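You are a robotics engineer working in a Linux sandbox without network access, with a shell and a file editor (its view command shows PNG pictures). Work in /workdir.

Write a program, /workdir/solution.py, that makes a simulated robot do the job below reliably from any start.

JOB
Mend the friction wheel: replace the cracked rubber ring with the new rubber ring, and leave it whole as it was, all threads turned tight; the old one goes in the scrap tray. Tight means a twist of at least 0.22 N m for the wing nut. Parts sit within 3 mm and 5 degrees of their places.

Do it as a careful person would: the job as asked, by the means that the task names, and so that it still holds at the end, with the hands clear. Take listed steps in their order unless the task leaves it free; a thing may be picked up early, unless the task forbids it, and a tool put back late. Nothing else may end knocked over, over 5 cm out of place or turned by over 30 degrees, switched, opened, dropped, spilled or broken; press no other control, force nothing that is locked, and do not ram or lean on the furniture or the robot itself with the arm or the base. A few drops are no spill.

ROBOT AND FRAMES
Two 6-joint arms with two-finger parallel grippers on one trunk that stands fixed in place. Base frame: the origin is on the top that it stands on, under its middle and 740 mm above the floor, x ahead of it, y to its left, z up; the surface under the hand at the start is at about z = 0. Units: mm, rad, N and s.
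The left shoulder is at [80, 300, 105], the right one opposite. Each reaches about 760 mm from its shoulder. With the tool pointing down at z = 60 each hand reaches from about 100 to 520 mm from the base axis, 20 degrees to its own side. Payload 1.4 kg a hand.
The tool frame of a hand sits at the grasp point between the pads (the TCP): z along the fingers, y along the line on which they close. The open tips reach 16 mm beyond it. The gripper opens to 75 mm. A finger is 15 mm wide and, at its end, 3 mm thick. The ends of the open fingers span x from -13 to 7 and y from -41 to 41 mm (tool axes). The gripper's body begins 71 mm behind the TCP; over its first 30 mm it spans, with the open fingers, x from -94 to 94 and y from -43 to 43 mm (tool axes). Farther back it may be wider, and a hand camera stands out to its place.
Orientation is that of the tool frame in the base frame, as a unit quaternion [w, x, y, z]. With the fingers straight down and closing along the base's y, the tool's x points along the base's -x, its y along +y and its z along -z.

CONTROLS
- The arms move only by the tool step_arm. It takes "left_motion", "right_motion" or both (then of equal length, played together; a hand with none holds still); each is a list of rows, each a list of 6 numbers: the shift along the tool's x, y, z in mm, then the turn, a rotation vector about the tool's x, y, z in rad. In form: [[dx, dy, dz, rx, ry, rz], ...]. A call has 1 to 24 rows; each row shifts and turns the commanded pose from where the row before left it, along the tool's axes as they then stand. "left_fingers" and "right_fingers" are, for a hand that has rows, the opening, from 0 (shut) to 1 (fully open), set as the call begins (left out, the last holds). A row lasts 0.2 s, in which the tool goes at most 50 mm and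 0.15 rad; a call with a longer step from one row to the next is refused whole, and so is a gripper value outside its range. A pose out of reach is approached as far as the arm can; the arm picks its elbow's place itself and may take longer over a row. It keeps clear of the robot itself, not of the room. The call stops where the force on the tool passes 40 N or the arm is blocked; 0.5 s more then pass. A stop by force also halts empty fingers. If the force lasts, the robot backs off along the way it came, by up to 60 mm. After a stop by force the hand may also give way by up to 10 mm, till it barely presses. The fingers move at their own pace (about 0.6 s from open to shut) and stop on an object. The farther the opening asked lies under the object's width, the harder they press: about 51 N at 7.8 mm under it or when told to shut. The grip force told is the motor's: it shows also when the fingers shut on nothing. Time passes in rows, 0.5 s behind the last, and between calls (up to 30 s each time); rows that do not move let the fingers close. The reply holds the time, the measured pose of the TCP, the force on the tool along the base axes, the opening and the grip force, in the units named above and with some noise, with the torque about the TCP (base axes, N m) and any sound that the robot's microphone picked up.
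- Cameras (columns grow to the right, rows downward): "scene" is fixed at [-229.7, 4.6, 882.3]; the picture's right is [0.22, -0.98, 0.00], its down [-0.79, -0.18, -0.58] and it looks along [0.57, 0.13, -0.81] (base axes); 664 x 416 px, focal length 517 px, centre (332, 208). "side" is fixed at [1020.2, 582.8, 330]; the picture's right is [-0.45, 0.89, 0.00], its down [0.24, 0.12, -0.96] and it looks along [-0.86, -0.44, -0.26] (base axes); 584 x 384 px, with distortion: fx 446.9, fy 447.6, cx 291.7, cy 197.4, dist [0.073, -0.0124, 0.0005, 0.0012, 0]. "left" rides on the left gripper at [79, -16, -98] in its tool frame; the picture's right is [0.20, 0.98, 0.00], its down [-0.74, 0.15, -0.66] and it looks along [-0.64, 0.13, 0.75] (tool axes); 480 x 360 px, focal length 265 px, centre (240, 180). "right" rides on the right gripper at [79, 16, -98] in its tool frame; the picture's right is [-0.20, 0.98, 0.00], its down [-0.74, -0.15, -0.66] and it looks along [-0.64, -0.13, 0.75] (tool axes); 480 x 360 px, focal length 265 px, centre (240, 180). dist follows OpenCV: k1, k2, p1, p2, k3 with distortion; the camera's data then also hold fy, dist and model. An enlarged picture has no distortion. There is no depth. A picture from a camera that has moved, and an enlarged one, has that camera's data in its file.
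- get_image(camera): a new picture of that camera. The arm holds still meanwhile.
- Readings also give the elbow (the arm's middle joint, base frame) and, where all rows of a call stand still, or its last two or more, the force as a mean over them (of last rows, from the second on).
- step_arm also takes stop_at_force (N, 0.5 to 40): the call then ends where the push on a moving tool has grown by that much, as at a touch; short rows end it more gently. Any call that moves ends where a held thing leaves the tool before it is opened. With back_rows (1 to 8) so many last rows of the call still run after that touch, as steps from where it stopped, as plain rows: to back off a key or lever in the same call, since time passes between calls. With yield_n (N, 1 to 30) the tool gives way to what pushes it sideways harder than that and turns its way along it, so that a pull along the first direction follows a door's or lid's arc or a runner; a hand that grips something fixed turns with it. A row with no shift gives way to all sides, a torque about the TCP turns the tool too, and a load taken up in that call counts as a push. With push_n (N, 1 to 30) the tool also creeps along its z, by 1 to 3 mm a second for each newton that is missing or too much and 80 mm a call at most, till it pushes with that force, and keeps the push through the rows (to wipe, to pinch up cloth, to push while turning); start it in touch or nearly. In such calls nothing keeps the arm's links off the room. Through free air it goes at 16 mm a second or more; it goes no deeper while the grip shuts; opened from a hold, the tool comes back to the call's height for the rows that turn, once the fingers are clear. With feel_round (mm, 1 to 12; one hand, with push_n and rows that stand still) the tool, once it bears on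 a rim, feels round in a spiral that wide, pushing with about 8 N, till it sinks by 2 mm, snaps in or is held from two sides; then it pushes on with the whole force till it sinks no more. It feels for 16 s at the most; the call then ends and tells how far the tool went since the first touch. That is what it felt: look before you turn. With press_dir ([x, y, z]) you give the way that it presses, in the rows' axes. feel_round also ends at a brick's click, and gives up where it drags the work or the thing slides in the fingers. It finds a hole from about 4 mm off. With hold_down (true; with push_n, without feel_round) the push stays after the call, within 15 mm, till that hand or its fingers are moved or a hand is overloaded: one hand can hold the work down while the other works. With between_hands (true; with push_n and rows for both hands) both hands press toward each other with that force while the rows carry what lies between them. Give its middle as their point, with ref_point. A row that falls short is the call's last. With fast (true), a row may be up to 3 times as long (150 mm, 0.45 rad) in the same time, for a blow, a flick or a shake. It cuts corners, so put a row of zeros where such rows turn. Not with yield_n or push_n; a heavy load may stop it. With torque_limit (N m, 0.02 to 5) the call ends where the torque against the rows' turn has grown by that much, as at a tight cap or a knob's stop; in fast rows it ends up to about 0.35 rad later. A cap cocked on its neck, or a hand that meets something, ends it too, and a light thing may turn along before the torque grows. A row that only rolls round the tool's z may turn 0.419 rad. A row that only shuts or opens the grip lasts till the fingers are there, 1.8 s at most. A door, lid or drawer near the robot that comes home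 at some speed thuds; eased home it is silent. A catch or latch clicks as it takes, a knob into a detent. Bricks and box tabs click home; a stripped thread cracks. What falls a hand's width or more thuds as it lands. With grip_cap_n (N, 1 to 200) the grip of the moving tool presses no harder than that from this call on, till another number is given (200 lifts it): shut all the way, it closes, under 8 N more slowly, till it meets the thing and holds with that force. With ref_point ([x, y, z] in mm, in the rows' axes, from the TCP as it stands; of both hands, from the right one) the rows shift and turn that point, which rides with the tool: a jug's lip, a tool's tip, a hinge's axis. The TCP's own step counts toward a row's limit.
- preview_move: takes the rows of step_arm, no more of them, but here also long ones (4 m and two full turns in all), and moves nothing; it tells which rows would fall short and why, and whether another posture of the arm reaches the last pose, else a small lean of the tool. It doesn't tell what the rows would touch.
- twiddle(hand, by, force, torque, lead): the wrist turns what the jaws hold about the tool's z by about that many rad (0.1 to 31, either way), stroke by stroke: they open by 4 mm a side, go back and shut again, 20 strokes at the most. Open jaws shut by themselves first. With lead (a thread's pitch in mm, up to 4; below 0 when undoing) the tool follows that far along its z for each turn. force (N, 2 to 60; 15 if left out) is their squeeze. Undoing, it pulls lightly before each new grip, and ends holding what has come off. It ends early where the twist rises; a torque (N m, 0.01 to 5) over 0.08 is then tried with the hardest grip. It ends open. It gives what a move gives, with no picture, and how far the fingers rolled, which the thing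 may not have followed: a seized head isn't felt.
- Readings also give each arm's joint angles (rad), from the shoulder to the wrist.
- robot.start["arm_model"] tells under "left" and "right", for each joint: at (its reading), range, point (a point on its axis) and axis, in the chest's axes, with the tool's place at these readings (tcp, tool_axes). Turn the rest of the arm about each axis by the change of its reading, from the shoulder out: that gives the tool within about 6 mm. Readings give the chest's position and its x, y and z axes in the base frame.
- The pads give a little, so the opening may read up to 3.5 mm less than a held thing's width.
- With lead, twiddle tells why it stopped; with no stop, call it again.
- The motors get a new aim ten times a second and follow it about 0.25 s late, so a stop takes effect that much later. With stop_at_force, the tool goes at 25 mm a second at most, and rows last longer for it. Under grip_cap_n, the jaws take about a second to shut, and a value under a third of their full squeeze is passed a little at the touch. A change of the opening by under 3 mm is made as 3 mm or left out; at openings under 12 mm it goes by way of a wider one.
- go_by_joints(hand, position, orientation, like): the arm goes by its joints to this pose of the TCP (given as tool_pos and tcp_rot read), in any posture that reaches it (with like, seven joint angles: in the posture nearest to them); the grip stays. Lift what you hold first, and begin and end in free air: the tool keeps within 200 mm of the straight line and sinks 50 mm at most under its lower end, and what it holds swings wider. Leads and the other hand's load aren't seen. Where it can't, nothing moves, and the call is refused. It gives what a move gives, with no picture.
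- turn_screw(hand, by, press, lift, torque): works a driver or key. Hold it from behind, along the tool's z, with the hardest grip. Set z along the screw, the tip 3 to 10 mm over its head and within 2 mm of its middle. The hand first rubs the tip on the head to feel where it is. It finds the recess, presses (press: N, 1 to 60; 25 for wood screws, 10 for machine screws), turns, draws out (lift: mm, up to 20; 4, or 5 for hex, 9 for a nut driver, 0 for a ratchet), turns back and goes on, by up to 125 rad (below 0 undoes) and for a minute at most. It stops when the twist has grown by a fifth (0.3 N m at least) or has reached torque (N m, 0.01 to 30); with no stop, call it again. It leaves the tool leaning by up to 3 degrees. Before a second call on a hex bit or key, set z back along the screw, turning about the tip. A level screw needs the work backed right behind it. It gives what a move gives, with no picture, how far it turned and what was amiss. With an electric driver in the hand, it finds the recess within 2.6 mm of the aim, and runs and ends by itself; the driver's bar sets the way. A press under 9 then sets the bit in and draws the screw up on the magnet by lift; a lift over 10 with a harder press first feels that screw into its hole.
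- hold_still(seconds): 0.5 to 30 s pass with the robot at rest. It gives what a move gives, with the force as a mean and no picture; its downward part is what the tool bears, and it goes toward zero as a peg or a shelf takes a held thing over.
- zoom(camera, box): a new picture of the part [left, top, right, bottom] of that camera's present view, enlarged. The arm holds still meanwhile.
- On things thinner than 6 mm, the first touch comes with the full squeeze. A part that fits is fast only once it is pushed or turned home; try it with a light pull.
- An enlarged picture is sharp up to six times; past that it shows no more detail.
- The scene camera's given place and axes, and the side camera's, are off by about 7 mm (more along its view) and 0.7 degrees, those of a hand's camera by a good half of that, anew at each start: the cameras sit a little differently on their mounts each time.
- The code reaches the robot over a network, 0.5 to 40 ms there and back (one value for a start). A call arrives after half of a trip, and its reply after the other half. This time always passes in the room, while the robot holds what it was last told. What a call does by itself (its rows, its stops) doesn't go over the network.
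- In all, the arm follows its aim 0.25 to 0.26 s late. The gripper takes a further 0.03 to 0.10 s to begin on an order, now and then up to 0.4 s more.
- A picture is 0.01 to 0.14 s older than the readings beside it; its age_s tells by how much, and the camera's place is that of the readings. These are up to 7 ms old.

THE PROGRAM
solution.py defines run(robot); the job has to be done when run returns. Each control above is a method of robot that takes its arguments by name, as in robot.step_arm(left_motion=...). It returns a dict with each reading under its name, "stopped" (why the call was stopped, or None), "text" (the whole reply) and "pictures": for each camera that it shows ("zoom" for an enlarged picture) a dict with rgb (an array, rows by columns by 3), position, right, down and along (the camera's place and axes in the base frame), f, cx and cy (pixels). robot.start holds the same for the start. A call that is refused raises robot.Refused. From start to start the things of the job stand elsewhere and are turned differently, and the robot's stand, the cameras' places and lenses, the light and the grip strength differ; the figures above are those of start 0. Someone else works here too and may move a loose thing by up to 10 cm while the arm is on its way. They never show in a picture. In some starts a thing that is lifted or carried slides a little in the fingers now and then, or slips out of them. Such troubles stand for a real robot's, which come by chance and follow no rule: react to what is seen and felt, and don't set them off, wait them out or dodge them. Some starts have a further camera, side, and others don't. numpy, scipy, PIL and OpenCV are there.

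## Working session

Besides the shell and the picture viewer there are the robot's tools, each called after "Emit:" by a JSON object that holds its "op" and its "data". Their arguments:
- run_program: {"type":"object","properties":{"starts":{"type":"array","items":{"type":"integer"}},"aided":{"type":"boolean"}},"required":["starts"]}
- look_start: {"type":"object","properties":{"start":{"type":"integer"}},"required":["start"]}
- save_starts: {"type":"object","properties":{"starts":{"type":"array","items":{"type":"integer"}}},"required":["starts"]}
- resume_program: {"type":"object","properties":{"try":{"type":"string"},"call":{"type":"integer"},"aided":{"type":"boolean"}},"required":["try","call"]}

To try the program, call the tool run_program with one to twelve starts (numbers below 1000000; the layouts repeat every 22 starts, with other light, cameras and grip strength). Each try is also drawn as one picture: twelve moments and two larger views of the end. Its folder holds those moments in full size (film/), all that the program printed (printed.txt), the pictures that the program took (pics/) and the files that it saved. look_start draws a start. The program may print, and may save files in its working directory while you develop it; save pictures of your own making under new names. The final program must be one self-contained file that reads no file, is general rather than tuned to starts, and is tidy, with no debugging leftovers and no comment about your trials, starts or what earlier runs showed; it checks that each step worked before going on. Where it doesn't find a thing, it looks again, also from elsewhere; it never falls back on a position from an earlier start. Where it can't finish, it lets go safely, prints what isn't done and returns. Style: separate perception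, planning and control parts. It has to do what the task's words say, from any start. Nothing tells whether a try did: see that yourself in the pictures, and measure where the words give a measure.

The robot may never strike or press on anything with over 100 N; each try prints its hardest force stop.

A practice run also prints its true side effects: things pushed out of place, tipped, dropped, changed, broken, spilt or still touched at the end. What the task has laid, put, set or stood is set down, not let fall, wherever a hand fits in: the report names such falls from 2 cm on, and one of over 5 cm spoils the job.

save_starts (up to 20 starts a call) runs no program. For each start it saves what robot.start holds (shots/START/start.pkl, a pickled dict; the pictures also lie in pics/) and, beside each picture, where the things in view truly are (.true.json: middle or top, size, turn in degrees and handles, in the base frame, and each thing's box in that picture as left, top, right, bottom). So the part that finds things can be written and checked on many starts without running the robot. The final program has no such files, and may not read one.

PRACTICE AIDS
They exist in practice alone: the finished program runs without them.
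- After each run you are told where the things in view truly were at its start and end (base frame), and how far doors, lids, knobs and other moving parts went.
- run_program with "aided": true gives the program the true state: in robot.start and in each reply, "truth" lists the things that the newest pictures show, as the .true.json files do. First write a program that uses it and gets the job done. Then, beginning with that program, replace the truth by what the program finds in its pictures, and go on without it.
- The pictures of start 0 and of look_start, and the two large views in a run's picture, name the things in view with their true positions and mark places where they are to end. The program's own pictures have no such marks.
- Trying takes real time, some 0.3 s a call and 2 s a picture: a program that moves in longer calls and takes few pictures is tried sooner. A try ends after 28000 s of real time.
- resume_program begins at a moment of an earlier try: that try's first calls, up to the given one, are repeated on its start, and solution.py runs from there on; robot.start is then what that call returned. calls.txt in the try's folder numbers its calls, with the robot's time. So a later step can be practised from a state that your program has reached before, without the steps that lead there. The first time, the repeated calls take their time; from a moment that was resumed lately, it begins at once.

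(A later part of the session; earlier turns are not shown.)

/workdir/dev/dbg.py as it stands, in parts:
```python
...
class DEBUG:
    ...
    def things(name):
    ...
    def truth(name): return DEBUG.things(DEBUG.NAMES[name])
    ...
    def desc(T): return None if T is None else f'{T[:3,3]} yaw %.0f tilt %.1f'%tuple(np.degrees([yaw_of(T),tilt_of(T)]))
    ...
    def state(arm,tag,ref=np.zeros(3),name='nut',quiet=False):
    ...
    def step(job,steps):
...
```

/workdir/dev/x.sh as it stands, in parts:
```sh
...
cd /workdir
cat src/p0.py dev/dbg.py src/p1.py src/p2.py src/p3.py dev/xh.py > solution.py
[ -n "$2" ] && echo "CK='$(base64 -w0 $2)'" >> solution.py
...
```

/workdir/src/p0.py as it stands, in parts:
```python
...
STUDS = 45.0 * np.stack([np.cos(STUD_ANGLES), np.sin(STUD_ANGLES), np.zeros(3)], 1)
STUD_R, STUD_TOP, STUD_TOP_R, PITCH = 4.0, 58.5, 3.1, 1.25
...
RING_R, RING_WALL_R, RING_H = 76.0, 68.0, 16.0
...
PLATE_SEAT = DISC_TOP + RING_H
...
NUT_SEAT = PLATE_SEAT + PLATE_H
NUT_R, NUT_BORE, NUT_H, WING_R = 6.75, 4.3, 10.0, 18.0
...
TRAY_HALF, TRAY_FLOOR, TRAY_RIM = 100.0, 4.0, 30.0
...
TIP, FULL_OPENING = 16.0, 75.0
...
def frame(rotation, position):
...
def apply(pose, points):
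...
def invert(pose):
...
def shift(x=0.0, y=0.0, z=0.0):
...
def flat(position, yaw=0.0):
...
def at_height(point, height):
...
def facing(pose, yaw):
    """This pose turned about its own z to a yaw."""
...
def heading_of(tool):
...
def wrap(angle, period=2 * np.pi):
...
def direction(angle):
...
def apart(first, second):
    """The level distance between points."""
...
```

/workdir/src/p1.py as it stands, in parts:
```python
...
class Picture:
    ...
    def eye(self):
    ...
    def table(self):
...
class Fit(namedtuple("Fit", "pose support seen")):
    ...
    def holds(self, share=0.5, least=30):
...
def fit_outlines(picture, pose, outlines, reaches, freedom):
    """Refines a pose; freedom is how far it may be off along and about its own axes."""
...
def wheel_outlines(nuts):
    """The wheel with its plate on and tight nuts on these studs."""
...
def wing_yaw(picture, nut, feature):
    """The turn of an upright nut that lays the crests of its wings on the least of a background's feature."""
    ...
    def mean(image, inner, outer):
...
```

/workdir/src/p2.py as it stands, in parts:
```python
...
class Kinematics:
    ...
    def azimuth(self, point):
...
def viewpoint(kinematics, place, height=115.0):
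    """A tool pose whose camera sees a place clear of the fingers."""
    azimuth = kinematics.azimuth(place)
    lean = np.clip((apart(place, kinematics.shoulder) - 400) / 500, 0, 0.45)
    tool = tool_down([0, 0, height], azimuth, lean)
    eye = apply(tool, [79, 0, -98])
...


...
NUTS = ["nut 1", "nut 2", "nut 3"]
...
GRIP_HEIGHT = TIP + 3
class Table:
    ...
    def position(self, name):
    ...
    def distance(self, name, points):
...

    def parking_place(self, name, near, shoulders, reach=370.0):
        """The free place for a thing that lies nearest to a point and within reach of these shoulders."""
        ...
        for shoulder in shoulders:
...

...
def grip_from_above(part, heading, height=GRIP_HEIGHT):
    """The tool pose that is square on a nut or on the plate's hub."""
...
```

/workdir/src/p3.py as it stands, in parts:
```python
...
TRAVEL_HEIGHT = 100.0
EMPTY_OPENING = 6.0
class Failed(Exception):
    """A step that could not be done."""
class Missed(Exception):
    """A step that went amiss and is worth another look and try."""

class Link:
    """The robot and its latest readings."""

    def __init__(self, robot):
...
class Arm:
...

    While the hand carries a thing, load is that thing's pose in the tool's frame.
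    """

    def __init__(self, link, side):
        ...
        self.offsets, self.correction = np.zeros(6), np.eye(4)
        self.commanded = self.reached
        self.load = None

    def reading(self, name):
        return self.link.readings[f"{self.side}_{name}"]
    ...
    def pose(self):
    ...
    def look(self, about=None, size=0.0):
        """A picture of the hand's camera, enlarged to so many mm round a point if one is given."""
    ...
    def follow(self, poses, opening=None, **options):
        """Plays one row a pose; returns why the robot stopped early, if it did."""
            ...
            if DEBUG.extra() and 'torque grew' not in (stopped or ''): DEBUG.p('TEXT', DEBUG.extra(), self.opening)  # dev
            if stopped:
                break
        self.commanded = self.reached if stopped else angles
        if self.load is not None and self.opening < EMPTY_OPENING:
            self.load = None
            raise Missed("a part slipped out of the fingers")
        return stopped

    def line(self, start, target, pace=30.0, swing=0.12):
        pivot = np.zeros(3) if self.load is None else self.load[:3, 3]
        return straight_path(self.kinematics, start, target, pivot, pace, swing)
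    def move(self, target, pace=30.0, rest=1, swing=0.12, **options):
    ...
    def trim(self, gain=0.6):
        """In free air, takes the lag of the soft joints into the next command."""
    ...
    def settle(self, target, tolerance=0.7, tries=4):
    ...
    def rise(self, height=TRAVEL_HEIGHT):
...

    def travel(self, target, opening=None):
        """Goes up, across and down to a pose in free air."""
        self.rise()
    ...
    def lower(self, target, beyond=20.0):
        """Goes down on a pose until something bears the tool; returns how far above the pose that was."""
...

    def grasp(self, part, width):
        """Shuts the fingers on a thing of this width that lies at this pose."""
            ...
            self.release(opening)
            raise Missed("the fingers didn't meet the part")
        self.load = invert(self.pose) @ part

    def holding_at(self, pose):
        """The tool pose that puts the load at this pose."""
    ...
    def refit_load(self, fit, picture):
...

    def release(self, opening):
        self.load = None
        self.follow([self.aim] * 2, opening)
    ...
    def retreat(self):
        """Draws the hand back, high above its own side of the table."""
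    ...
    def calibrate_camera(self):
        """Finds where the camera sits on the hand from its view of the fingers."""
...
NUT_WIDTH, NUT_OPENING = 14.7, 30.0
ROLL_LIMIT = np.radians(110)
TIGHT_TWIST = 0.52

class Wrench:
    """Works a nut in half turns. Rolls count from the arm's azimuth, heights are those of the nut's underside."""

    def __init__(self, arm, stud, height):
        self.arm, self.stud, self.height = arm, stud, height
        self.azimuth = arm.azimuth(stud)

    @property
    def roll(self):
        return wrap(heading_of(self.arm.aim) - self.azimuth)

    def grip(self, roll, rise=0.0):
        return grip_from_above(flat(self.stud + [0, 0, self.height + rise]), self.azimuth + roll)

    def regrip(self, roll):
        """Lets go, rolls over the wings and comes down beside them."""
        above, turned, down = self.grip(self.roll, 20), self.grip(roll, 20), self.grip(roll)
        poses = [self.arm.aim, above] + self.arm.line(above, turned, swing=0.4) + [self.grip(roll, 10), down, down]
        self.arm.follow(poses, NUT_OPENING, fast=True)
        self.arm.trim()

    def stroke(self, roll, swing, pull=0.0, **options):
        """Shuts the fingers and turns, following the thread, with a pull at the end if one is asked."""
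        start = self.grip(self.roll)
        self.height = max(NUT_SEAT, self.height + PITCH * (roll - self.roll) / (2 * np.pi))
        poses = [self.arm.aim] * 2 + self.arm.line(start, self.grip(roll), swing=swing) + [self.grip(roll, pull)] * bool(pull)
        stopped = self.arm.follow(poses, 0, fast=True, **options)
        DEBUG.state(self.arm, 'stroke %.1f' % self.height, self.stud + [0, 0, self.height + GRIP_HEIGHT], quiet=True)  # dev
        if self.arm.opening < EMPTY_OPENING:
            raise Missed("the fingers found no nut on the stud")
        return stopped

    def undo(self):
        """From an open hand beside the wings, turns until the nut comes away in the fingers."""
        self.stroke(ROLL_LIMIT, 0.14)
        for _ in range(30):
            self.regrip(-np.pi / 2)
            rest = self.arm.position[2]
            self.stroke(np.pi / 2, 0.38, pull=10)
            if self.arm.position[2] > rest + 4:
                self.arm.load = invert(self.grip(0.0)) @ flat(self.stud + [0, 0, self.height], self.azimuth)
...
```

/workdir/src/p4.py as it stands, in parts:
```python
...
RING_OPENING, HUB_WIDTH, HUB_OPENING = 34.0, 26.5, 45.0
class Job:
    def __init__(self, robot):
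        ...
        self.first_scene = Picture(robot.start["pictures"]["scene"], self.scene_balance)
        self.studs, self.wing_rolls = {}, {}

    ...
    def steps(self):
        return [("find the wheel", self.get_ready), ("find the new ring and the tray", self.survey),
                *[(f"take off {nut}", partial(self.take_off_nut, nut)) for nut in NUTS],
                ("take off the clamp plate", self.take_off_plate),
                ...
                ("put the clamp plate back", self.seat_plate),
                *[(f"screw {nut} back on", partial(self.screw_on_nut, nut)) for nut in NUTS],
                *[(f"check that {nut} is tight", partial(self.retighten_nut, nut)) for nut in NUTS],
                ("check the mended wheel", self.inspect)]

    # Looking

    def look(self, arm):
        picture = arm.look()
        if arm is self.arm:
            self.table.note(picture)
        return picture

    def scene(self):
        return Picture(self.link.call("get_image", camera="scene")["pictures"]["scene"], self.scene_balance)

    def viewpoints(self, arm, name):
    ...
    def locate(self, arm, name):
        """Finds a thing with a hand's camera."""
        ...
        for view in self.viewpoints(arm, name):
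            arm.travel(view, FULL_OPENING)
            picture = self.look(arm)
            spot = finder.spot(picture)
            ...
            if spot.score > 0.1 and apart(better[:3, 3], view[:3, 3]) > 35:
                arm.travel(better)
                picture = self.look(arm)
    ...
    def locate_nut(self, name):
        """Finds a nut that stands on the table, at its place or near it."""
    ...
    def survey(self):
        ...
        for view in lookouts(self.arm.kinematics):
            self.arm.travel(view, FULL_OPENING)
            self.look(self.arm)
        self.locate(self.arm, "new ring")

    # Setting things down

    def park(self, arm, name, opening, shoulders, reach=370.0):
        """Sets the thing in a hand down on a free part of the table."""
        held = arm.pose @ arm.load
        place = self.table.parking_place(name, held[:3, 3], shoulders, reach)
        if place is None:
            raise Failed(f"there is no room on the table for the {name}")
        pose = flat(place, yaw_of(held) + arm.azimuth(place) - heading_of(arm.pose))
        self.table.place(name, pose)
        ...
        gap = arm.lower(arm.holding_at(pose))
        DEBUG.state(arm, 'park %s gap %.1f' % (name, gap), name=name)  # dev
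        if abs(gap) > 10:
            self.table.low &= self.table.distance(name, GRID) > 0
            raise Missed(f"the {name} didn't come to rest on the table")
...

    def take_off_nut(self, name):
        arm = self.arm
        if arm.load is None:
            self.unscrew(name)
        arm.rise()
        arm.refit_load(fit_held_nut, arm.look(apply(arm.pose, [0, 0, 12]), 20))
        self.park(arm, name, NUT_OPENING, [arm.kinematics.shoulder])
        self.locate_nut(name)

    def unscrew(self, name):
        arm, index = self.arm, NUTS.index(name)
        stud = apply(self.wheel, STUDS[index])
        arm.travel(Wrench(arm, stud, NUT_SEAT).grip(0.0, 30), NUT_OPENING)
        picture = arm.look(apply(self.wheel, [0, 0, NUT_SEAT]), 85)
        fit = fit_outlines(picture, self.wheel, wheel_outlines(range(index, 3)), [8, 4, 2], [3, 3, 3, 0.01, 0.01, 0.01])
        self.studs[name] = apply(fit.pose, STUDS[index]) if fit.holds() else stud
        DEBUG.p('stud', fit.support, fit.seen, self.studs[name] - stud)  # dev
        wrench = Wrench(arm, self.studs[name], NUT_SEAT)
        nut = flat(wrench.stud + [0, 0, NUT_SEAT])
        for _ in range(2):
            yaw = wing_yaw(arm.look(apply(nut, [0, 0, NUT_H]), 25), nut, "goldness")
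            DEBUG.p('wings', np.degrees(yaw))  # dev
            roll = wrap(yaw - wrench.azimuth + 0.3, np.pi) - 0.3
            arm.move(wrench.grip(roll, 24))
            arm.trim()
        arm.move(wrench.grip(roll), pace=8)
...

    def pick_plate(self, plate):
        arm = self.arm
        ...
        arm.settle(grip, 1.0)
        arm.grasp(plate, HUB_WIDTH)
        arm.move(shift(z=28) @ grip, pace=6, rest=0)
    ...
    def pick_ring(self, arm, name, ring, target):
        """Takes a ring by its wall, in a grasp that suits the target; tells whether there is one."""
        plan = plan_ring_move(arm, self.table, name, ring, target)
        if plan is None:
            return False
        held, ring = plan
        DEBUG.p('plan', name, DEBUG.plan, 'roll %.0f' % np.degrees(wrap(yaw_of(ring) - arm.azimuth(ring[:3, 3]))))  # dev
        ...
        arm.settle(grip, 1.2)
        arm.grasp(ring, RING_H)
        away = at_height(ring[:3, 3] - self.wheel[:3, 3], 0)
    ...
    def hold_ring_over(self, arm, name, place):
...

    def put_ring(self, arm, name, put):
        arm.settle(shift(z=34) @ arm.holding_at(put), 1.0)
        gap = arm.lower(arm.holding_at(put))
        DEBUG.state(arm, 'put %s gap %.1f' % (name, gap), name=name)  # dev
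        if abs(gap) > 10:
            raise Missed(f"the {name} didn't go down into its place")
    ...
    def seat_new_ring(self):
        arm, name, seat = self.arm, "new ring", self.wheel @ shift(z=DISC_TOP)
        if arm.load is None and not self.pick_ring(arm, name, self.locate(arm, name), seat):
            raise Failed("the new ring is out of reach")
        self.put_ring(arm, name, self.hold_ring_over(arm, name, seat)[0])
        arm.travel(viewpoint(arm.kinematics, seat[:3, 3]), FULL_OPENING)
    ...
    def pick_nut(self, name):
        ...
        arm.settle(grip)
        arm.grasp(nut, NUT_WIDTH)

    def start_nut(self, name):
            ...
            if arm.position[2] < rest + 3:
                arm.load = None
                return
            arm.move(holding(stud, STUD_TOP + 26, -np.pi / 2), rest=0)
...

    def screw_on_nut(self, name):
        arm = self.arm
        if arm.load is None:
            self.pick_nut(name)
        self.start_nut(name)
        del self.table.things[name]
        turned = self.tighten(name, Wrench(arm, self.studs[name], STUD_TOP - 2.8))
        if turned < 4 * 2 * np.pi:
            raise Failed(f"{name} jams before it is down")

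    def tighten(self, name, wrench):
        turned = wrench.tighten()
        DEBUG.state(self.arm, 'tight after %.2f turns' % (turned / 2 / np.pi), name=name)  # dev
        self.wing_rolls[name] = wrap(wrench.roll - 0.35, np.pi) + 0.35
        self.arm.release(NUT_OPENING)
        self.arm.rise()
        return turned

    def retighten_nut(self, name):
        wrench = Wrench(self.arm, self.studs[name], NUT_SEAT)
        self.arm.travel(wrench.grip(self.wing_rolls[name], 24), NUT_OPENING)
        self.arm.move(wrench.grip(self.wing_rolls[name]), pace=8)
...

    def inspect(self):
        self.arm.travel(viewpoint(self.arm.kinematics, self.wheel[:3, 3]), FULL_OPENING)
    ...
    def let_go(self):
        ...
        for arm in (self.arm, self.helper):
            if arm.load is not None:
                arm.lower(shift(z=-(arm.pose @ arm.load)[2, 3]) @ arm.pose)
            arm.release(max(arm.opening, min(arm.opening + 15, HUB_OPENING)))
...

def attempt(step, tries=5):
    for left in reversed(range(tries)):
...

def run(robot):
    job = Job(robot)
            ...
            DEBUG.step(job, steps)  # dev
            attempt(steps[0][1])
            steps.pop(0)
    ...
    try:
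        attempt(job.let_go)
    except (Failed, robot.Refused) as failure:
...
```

View /workdir/runs/016_start4/film.png

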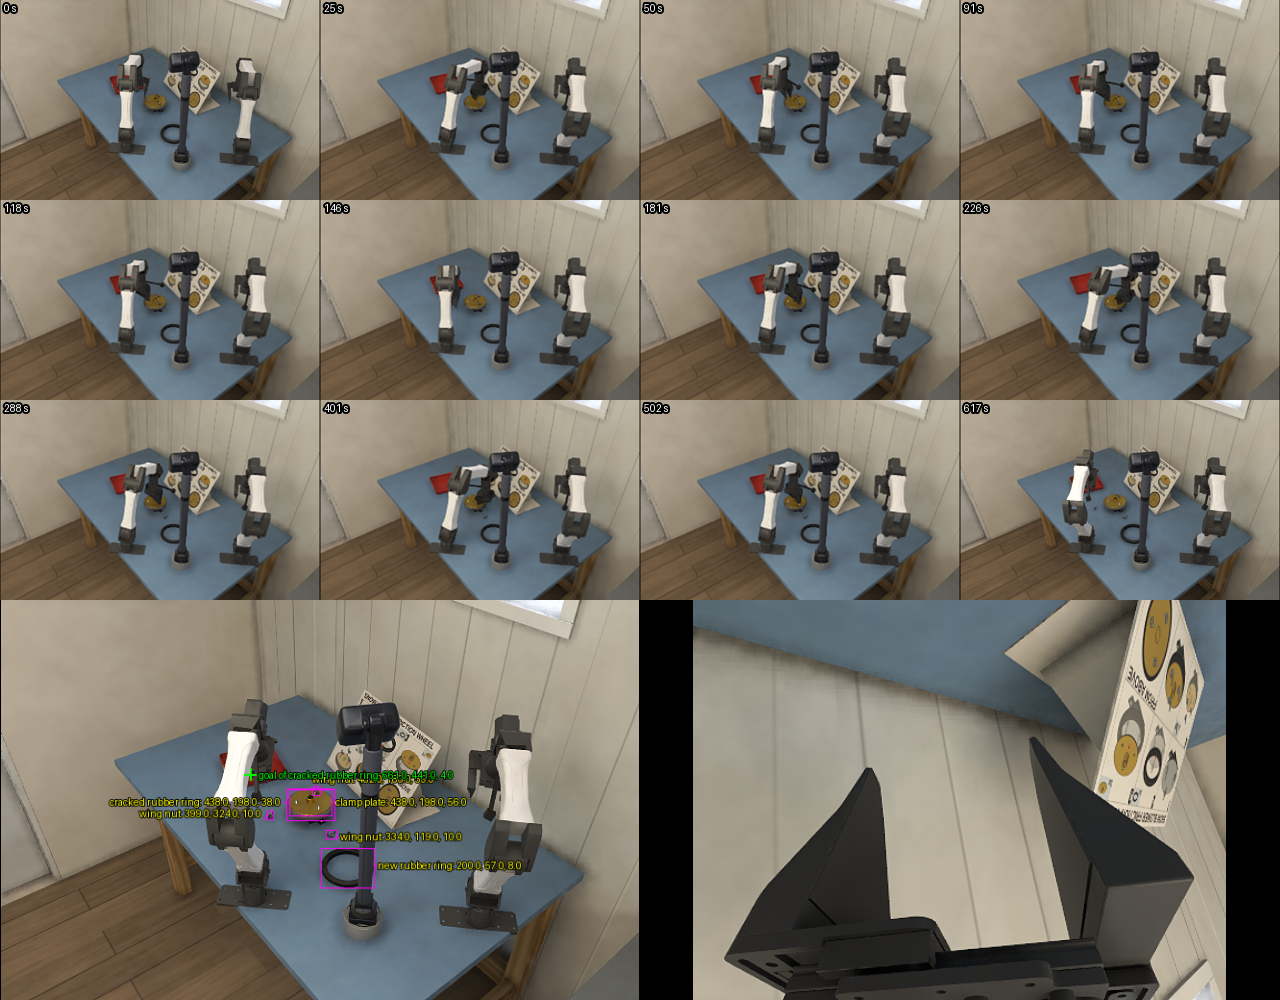

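```bash
cd /workdir; python - <<'EOF'
import re
p=open('src/p3.py').read()
p=p.replace('''class Link:
    """The robot and its latest readings."""
''','''class Slipped(Missed):
    """A part has left the fingers at about this pose."""

    def __init__(self, name, pose):
        super().__init__(f"the {name} slipped out of the fingers")
        self.name, self.pose = name, pose


class Link:
    """The robot and its latest readings."""
''')
p=p.replace('''    While the hand carries a thing, load is that thing's pose in the tool's frame.
''','''    While the hand carries a thing, holds is its name and load is its pose in the tool's frame.
''')
p=p.replace('''        self.commanded = self.reached
        self.load = None

    def reading''','''        self.commanded = self.reached
        self.holds, self.load = None, np.eye(4)

    def reading''')
p=p.replace('''        if self.load is not None and self.opening < EMPTY_OPENING:
            self.load = None
            raise Missed("a part slipped out of the fingers")
''','''        if self.holds and (self.opening < EMPTY_OPENING or "left the tool" in (stopped or "")):
            slip, self.holds = Slipped(self.holds, self.pose @ self.load), None
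            DEBUG.p('SLIP', slip.name, DEBUG.desc(slip.pose), DEBUG.nut(self) if 'nut' in slip.name else DEBUG.truth(slip.name))  # dev
            raise slip
''')
p=p.replace("pivot = np.zeros(3) if self.load is None else self.load[:3, 3]","pivot = self.load[:3, 3] if self.holds else np.zeros(3)")
p=p.replace('''    def travel(self, target, opening=None):
        """Goes up, across and down to a pose in free air."""''','''    def travel(self, target, opening=None, roughly=False):
        """Goes up, across and down to a pose in free air; roughly, as far as the arm gets."""''')
p=p.replace('''        if stopped:
            raise Missed(f"the arm was held up: {stopped}")''','''        if stopped and not roughly:
            raise Missed(f"the arm was held up: {stopped}")''')
p=p.replace('''    def grasp(self, part, width):''','''    def grasp(self, name, part, width):''')
p=p.replace('''            raise Missed("the fingers didn't meet the part")
        self.load = invert(self.pose) @ part''','''            raise Missed(f"the fingers didn't meet the {name}")
        self.holds, self.load = name, invert(self.pose) @ part''')
p=p.replace('''    def release(self, opening):
        self.load = None''','''    def release(self, opening):
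        self.holds = None''')
i=p.index('class Wrench')
p=p[:i]+'''class Wrench:
    """Works a nut in half turns. Rolls count from the arm's azimuth, heights are those of the nut's underside."""

    def __init__(self, arm, name, stud, height):
        self.arm, self.name, self.stud, self.height = arm, name, stud, height
        self.azimuth = arm.azimuth(stud)

    @property
    def roll(self):
        return wrap(heading_of(self.arm.aim) - self.azimuth)

    @property
    def nut(self):
        return flat(self.stud + [0, 0, self.height])

    def grip(self, roll, rise=0.0):
        return grip_from_above(self.nut, self.azimuth + roll, GRIP_HEIGHT + rise)

    def engage(self, near):
        """Looks how the wings stand and brings the open fingers down beside them, at a roll near this one."""
        arm = self.arm
        arm.release(NUT_OPENING)
        arm.travel(self.grip(near, 34))
        for _ in range(2):
            yaw = wing_yaw(arm.look(apply(self.nut, [0, 0, NUT_H]), 25), self.nut, "goldness")
            DEBUG.p('wings', np.degrees(yaw), DEBUG.nut(arm))  # dev
            roll = near + wrap(yaw - self.azimuth - near, np.pi)
            arm.move(self.grip(roll, 27))
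            arm.trim()
        arm.move(self.grip(roll), pace=8)
        arm.settle(self.grip(roll), 1.5)

    def regrip(self, roll):
        """Lets go, rolls over the wings and comes down beside them."""
        above, turned, down = self.grip(self.roll, 32), self.grip(roll, 32), self.grip(roll)
        poses = [self.arm.aim] * 2 + [above] * 2 + self.arm.line(above, turned, swing=0.4) + [turned, self.grip(roll, 12), down]
        self.arm.follow(poses, NUT_OPENING, fast=True)
        DEBUG.state(self.arm, 'regrip', down[:3, 3], quiet=True)  # dev
        if np.linalg.norm(self.arm.position - down[:3, 3]) > 6.5:
            raise Missed(f"the fingers came down on {self.name}")
        self.arm.trim()

    def stroke(self, roll, swing, pull=0.0, **options):
        """Shuts the fingers and turns, with a pull at the end if one is asked."""
        start = self.roll
        poses = [self.arm.aim] * 2 + self.arm.line(self.grip(start), self.grip(roll), swing=swing)
        stopped = self.arm.follow(poses + [self.grip(roll, pull)] * (2 if pull else 0), 0, fast=True, **options)
        DEBUG.state(self.arm, 'stroke %.1f' % self.height, self.stud + [0, 0, self.height + GRIP_HEIGHT], quiet=True)  # dev
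        if abs(self.arm.opening - NUT_WIDTH) > 3.5:
            raise Missed(f"the fingers lost {self.name}")
        self.height = np.clip(self.height + PITCH * (self.roll - start) / (2 * np.pi), NUT_SEAT, STUD_TOP - 1.5)
        return stopped

    def undo(self):
        """Turns the nut until it comes away in the fingers."""
        self.engage(-0.3)
        self.stroke(ROLL_LIMIT, 0.14, pull=16)
        for _ in range(30):
            if self.arm.position[2] > self.height + GRIP_HEIGHT + 9:
                self.arm.holds, self.arm.load = self.name, invert(self.grip(0.0)) @ facing(self.nut, self.azimuth)
                return
            self.regrip(-np.pi / 2)
            self.stroke(np.pi / 2, 0.38, pull=16)
        raise Failed(f"{self.name} doesn't come off")

    def tighten(self):
        """From fingers beside the wings, turns the nut down until it is tight."""
        resisting = False
        for _ in range(80):
            if self.roll < (-ROLL_LIMIT if resisting else 0.05 - np.pi / 2):
                self.regrip(self.roll + np.pi)
            if resisting:
                self.stroke(self.roll - 0.06, 0.14)
                if self.arm.twist > TIGHT_TWIST:
                    return
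                resisting = self.arm.twist > 0.18
            else:
                swing = 0.3 if self.height > NUT_SEAT + 1.5 else 0.14
                resisting = bool(self.stroke(-np.pi / 2, swing, torque_limit=0.22)) or self.arm.twist > 0.18
        raise Failed(f"{self.name} doesn't get tight")
'''
open('src/p3.py','w').write(p)

p=open('src/p4.py').read()
p=p.replace("self.studs, self.wing_rolls = {}, {}","self.studs, self.threaded = {}, {}")
p=p.replace('''("find the new ring and the tray", self.survey),
''','''("find the tray", self.survey), ("find the new ring", self.fetch_new_ring),
''')
p=p.replace('''                ("check the mended wheel", self.inspect)]
''','''                ("check the mended wheel", self.inspect)]

    def attempt(self, step, tries=6):
        for left in reversed(range(tries)):
            try:
                return step()
            except Missed as miss:
                DEBUG.p('MISSED', miss)  # dev
                if isinstance(miss, Slipped):
                    self.table.place(miss.name, flat(at_height(miss.pose[:3, 3], 0)))
                if not left:
                    raise Failed(str(miss))
''')
i=p.index('def attempt(step, tries=5)');j=p.index('def run(robot)')
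p=p[:i]+p[j:]
p=p.replace("attempt(steps[0][1])","job.attempt(steps[0][1])").replace("attempt(job.let_go)","job.attempt(job.let_go)")
p=p.replace('''            arm.travel(view, FULL_OPENING)
            picture = self.look(arm)''','''            arm.travel(view, FULL_OPENING, roughly=True)
            picture = self.look(arm)''').replace("arm.travel(better)","arm.travel(better, roughly=True)")
p=p.replace('''            self.arm.travel(view, FULL_OPENING)
            self.look(self.arm)
        self.locate(self.arm, "new ring")
''','''            self.arm.travel(view, FULL_OPENING, roughly=True)
            self.look(self.arm)

    def fetch_new_ring(self):
        """Finds the new ring; if it lies before the other arm, that one brings it nearer."""
        arm, helper, name = self.arm, self.helper, "new ring"
        if not helper.holds:
            try:
                ring = self.locate(arm, name)
                if apart(ring[:3, 3], helper.position) > 170 and apart(ring[:3, 3], arm.kinematics.shoulder) < 560:
                    return ring
            except Missed:
                self.table.things.pop(name, None)
            arm.retreat()
            helper.calibrate_camera()
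            self.pick_ring(helper, name, self.locate(helper, name), flat(self.handover_place(name)))
        place = flat(self.handover_place(name))
        self.put_ring(helper, name, self.hold_ring_over(helper, name, place)[0], 20)
        helper.retreat()
        return self.locate(arm, name)

    def handover_place(self, name):
        shoulders = [arm.kinematics.shoulder for arm in (self.arm, self.helper)]
        return self.free_place(name, np.mean(shoulders, 0) + [150, 0, 0], shoulders, 480)
''')
p=p.replace('''    def park(self, arm, name, opening, shoulders, reach=370.0):
        """Sets the thing in a hand down on a free part of the table."""
        held = arm.pose @ arm.load
        place = self.table.parking_place(name, held[:3, 3], shoulders, reach)
        if place is None:
            raise Failed(f"there is no room on the table for the {name}")
''','''    def free_place(self, name, near, shoulders, reach):
        place = self.table.parking_place(name, near, shoulders, reach)
        if place is None:
            raise Failed(f"there is no room on the table for the {name}")
        return place

    def park(self, name, opening):
        """Sets the thing in the hand down on a free part of the table."""
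        arm = self.arm
        held = arm.pose @ arm.load
        place = self.free_place(name, held[:3, 3], [arm.kinematics.shoulder], 370)
''')
i=p.index('    def take_off_nut');j=p.index('    def pick_plate')
p=p[:i]+'''    def take_off_nut(self, name):
        arm = self.arm
        if name not in self.studs:
            self.studs[name] = self.sight_stud(NUTS.index(name))
            self.threaded[name] = Wrench(arm, name, self.studs[name], NUT_SEAT)
        if name in self.threaded:
            self.threaded[name].undo()
            DEBUG.state(arm, 'off at %.1f' % self.threaded[name].height, name=name)  # dev
            del self.threaded[name]
        if arm.holds:
            arm.rise()
            arm.refit_load(fit_held_nut, arm.look(apply(arm.pose, [0, 0, 12]), 20))
            self.park(name, NUT_OPENING)
        self.locate_nut(name)

    def sight_stud(self, index):
        """The place of a stud as it is seen from the posture that works its nut."""
        arm, stud = self.arm, apply(self.wheel, STUDS[index])
        arm.travel(grip_from_above(flat(stud), arm.azimuth(stud), TRAVEL_HEIGHT), NUT_OPENING)
        picture = arm.look(apply(self.wheel, [0, 0, NUT_SEAT]), 85)
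        fit = fit_outlines(picture, self.wheel, wheel_outlines(range(index, 3)), [8, 4, 2], [3, 3, 3, 0.01, 0.01, 0.01])
        DEBUG.p('stud', fit.support, fit.seen, apply(fit.pose, STUDS[index]) - stud)  # dev
        return apply(fit.pose, STUDS[index]) if fit.holds() else stud

'''+p[j:]
p=p.replace("arm.grasp(plate, HUB_WIDTH)",'arm.grasp("plate", plate, HUB_WIDTH)').replace("arm.grasp(ring, RING_H)","arm.grasp(name, ring, RING_H)").replace("arm.grasp(nut, NUT_WIDTH)","arm.grasp(name, nut, NUT_WIDTH)")
p=p.replace('''        if arm.load is None:
            self.pick_plate(self.wheel @ shift(z=PLATE_SEAT))
        arm.refit_load(fit_plate, arm.look())
        self.park(arm, "plate", HUB_OPENING, [arm.kinematics.shoulder])
''','''        if not arm.holds and ("plate" not in self.table.things or self.table.distance("wheel", self.table.position("plate")) < 0):
            self.pick_plate(self.wheel @ shift(z=PLATE_SEAT))
        if arm.holds:
            arm.refit_load(fit_plate, arm.look())
            self.park("plate", HUB_OPENING)
''')
p=p.replace('''        """Takes a ring by its wall, in a grasp that suits the target; tells whether there is one."""''','''        """Takes a ring by its wall, in a grasp that suits the target."""''')
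p=p.replace('''        if plan is None:
            return False
''','''        if plan is None:
            raise Failed(f"the {self.arm.side} arm can't take the {name} to its place")
''').replace('''name=name)  # dev
        return True
''','''name=name)  # dev
''')
p=p.replace("def put_ring(self, arm, name, put):","def put_ring(self, arm, name, put, slack=10):").replace('''        gap = arm.lower(arm.holding_at(put))
        DEBUG.state(arm, 'put %s gap %.1f' % (name, gap), name=name)  # dev
        if abs(gap) > 10:''','''        gap = arm.lower(arm.holding_at(put), slack + 10)
        DEBUG.state(arm, 'put %s gap %.1f' % (name, gap), name=name)  # dev
        if abs(gap) > slack:''')
p=p.replace('''        if arm.load is None:
            self.locate(arm, "tray")
            if not self.pick_ring(arm, name, self.table.things[name], self.table.things["tray"] @ shift(z=TRAY_FLOOR)):
                raise Failed("the tray is out of reach")
''','''        if not arm.holds:
            tray = self.locate(arm, "tray")
            if self.table.distance("tray", self.table.position(name)) < -60:
                return
            self.pick_ring(arm, name, self.table.things[name], tray @ shift(z=TRAY_FLOOR))
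''')
p=p.replace('''        if arm.load is None and not self.pick_ring(arm, name, self.locate(arm, name), seat):
            raise Failed("the new ring is out of reach")
''','''        if not arm.holds:
            self.pick_ring(arm, name, self.fetch_new_ring(), seat)
''')
p=p.replace("        if arm.load is None:\n            self.pick_plate(self.locate","        if not arm.holds:\n            self.pick_plate(self.locate")
p=p.replace('''                arm.load = None
                return''','''                arm.holds = None
                return''')
i=p.index('    def screw_on_nut');j=p.index('    def inspect')
p=p[:i]+'''    def screw_on_nut(self, name):
        arm = self.arm
        if name in self.threaded:
            self.threaded[name].engage(0.3)
        else:
            if not arm.holds:
                self.pick_nut(name)
            self.start_nut(name)
            del self.table.things[name]
            self.threaded[name] = Wrench(arm, name, self.studs[name], STUD_TOP - 2.8)
        wrench = self.threaded[name]
        wrench.tighten()
        DEBUG.state(arm, 'tight at %.1f' % wrench.height, name=name)  # dev
        if wrench.height > NUT_SEAT + 2.5:
            wrench.undo()
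            del self.threaded[name]
            raise Missed(f"{name} jams before it is down")
        wrench.height = NUT_SEAT
        arm.release(NUT_OPENING)

'''+p[j:]
p=p.replace('''partial(self.retighten_nut, nut))''','''partial(self.screw_on_nut, nut))''')
p=p.replace("if arm.load is not None:\n                arm.lower","if arm.holds:\n                arm.lower")
open('src/p4.py','w').write(p)

p=open('src/p2.py').read()
p=p.replace('''    azimuth = kinematics.azimuth(place)
    lean = np.clip((apart(place, kinematics.shoulder) - 400) / 500, 0, 0.45)
''','''    azimuth, distance = kinematics.azimuth(place), apart(place, kinematics.shoulder)
    place = kinematics.shoulder + np.clip(distance, 170, 720) * direction(azimuth)
    lean = np.clip((distance - 400) / 500, 0, 0.45)
''').replace("def parking_place(self, name, near, shoulders, reach=370.0):","def parking_place(self, name, near, shoulders, reach):")
open('src/p2.py','w').write(p)
EOF
grep -n "load is\|load = None" src/*.py; python dev/b.py
```

```text
src/p3.py:43:    While the hand carries a thing, holds is its name and load is its pose in the tool's frame.
src/p3.py:56:        self.holds, self.load = None, np.eye(4)
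```

```bash
cd /workdir; cat dev/mods.py; cat dev/mt.py
```

```text
import pickle,sys,json,glob,os
import numpy as np
exec(open("/workdir/dev/dbg.py").read())
for f in sorted(glob.glob('/workdir/src/p*.py')): exec(compile(open(f).read(),f,'exec'))
np.set_printoptions(precision=2,suppress=True,linewidth=200)
def pics(run,side='left'):
    L=pickle.load(open(f'/workdir/runs/{run}/log.pkl','rb'));N=pickle.load(open(f'/workdir/runs/{run}/notes.pkl','rb'))
    out=[]
    for n in N:
        i,pose,tool,op=n[:4]
        bal=n[4] if len(n)>4 else colour_balance(pickle.load(open('/workdir/shots/14/start.pkl','rb'))['pictures']['left']['rgb'])
        raw=list(L[i][2]['pictures'].values())[0]
        p=Picture(raw,bal,pose,tool,op);p.index=i;p.truth=L[i][2].get('truth');out.append(p)
    return out
def ck(run,name): return pickle.load(open(f'/workdir/runs/{run}/ck_{name}.pkl','rb'))[1]
def draw(p,items,scale=2):
    im=cv2.resize(p.rgb[...,::-1],None,fx=scale,fy=scale,interpolation=cv2.INTER_CUBIC)
    for pts,col in items:
        pts=np.asarray(pts,float);uv=(p.project(pts) if pts.shape[-1]==3 else pts)
        for u in np.clip((uv.reshape(-1,2)+.5)*scale-.5,-99,9999): cv2.circle(im,(int(u[0]*8),int(u[1]*8)),8,col,-1,cv2.LINE_AA,3)
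    return im
def drawfit(scale=2):
    p,pose,os_=DEBUG.fit
    return draw(p,[(apply(pose,o.points),(0,0,255)) for o in os_],scale)
def grid(ims,cols,out='/workdir/dev/a.png'):
    h=max(i.shape[0] for i in ims);w=max(i.shape[1] for i in ims)
    M=np.zeros(((len(ims)+cols-1)//cols*h,cols*w,3),np.uint8)
    for k,i in enumerate(ims): M[k//cols*h:k//cols*h+i.shape[0],k%cols*w:k%cols*w+i.shape[1]]=i
    cv2.imwrite(out,M)
def shot(s):
    S=pickle.load(open(f'/workdir/shots/{s}/start.pkl','rb'))
    T={t['name']:t for c in glob.glob(f'/workdir/shots/{s}/pics/*.true.json') for t in json.load(open(c))['things']}
    return S,T
import cv2,sys,numpy as np
# usage: mt.py out cols files...
out=sys.argv[1];cols=int(sys.argv[2]);fs=sys.argv[3:]
ims=[cv2.imread(f) for f in fs]
h=max(i.shape[0] for i in ims);w=max(i.shape[1] for i in ims)
rows=(len(ims)+cols-1)//cols
M=np.zeros((rows*h,cols*w,3),np.uint8)
for k,(i,f) in enumerate(zip(ims,fs)):
    y,x=k//cols*h,k%cols*w
    M[y:y+i.shape[0],x:x+i.shape[1]]=i
    cv2.putText(M,f.split('/')[-1][:-4],(x+3,y+14),0,0.5,(0,0,255),1)
cv2.imwrite(out,M)
```

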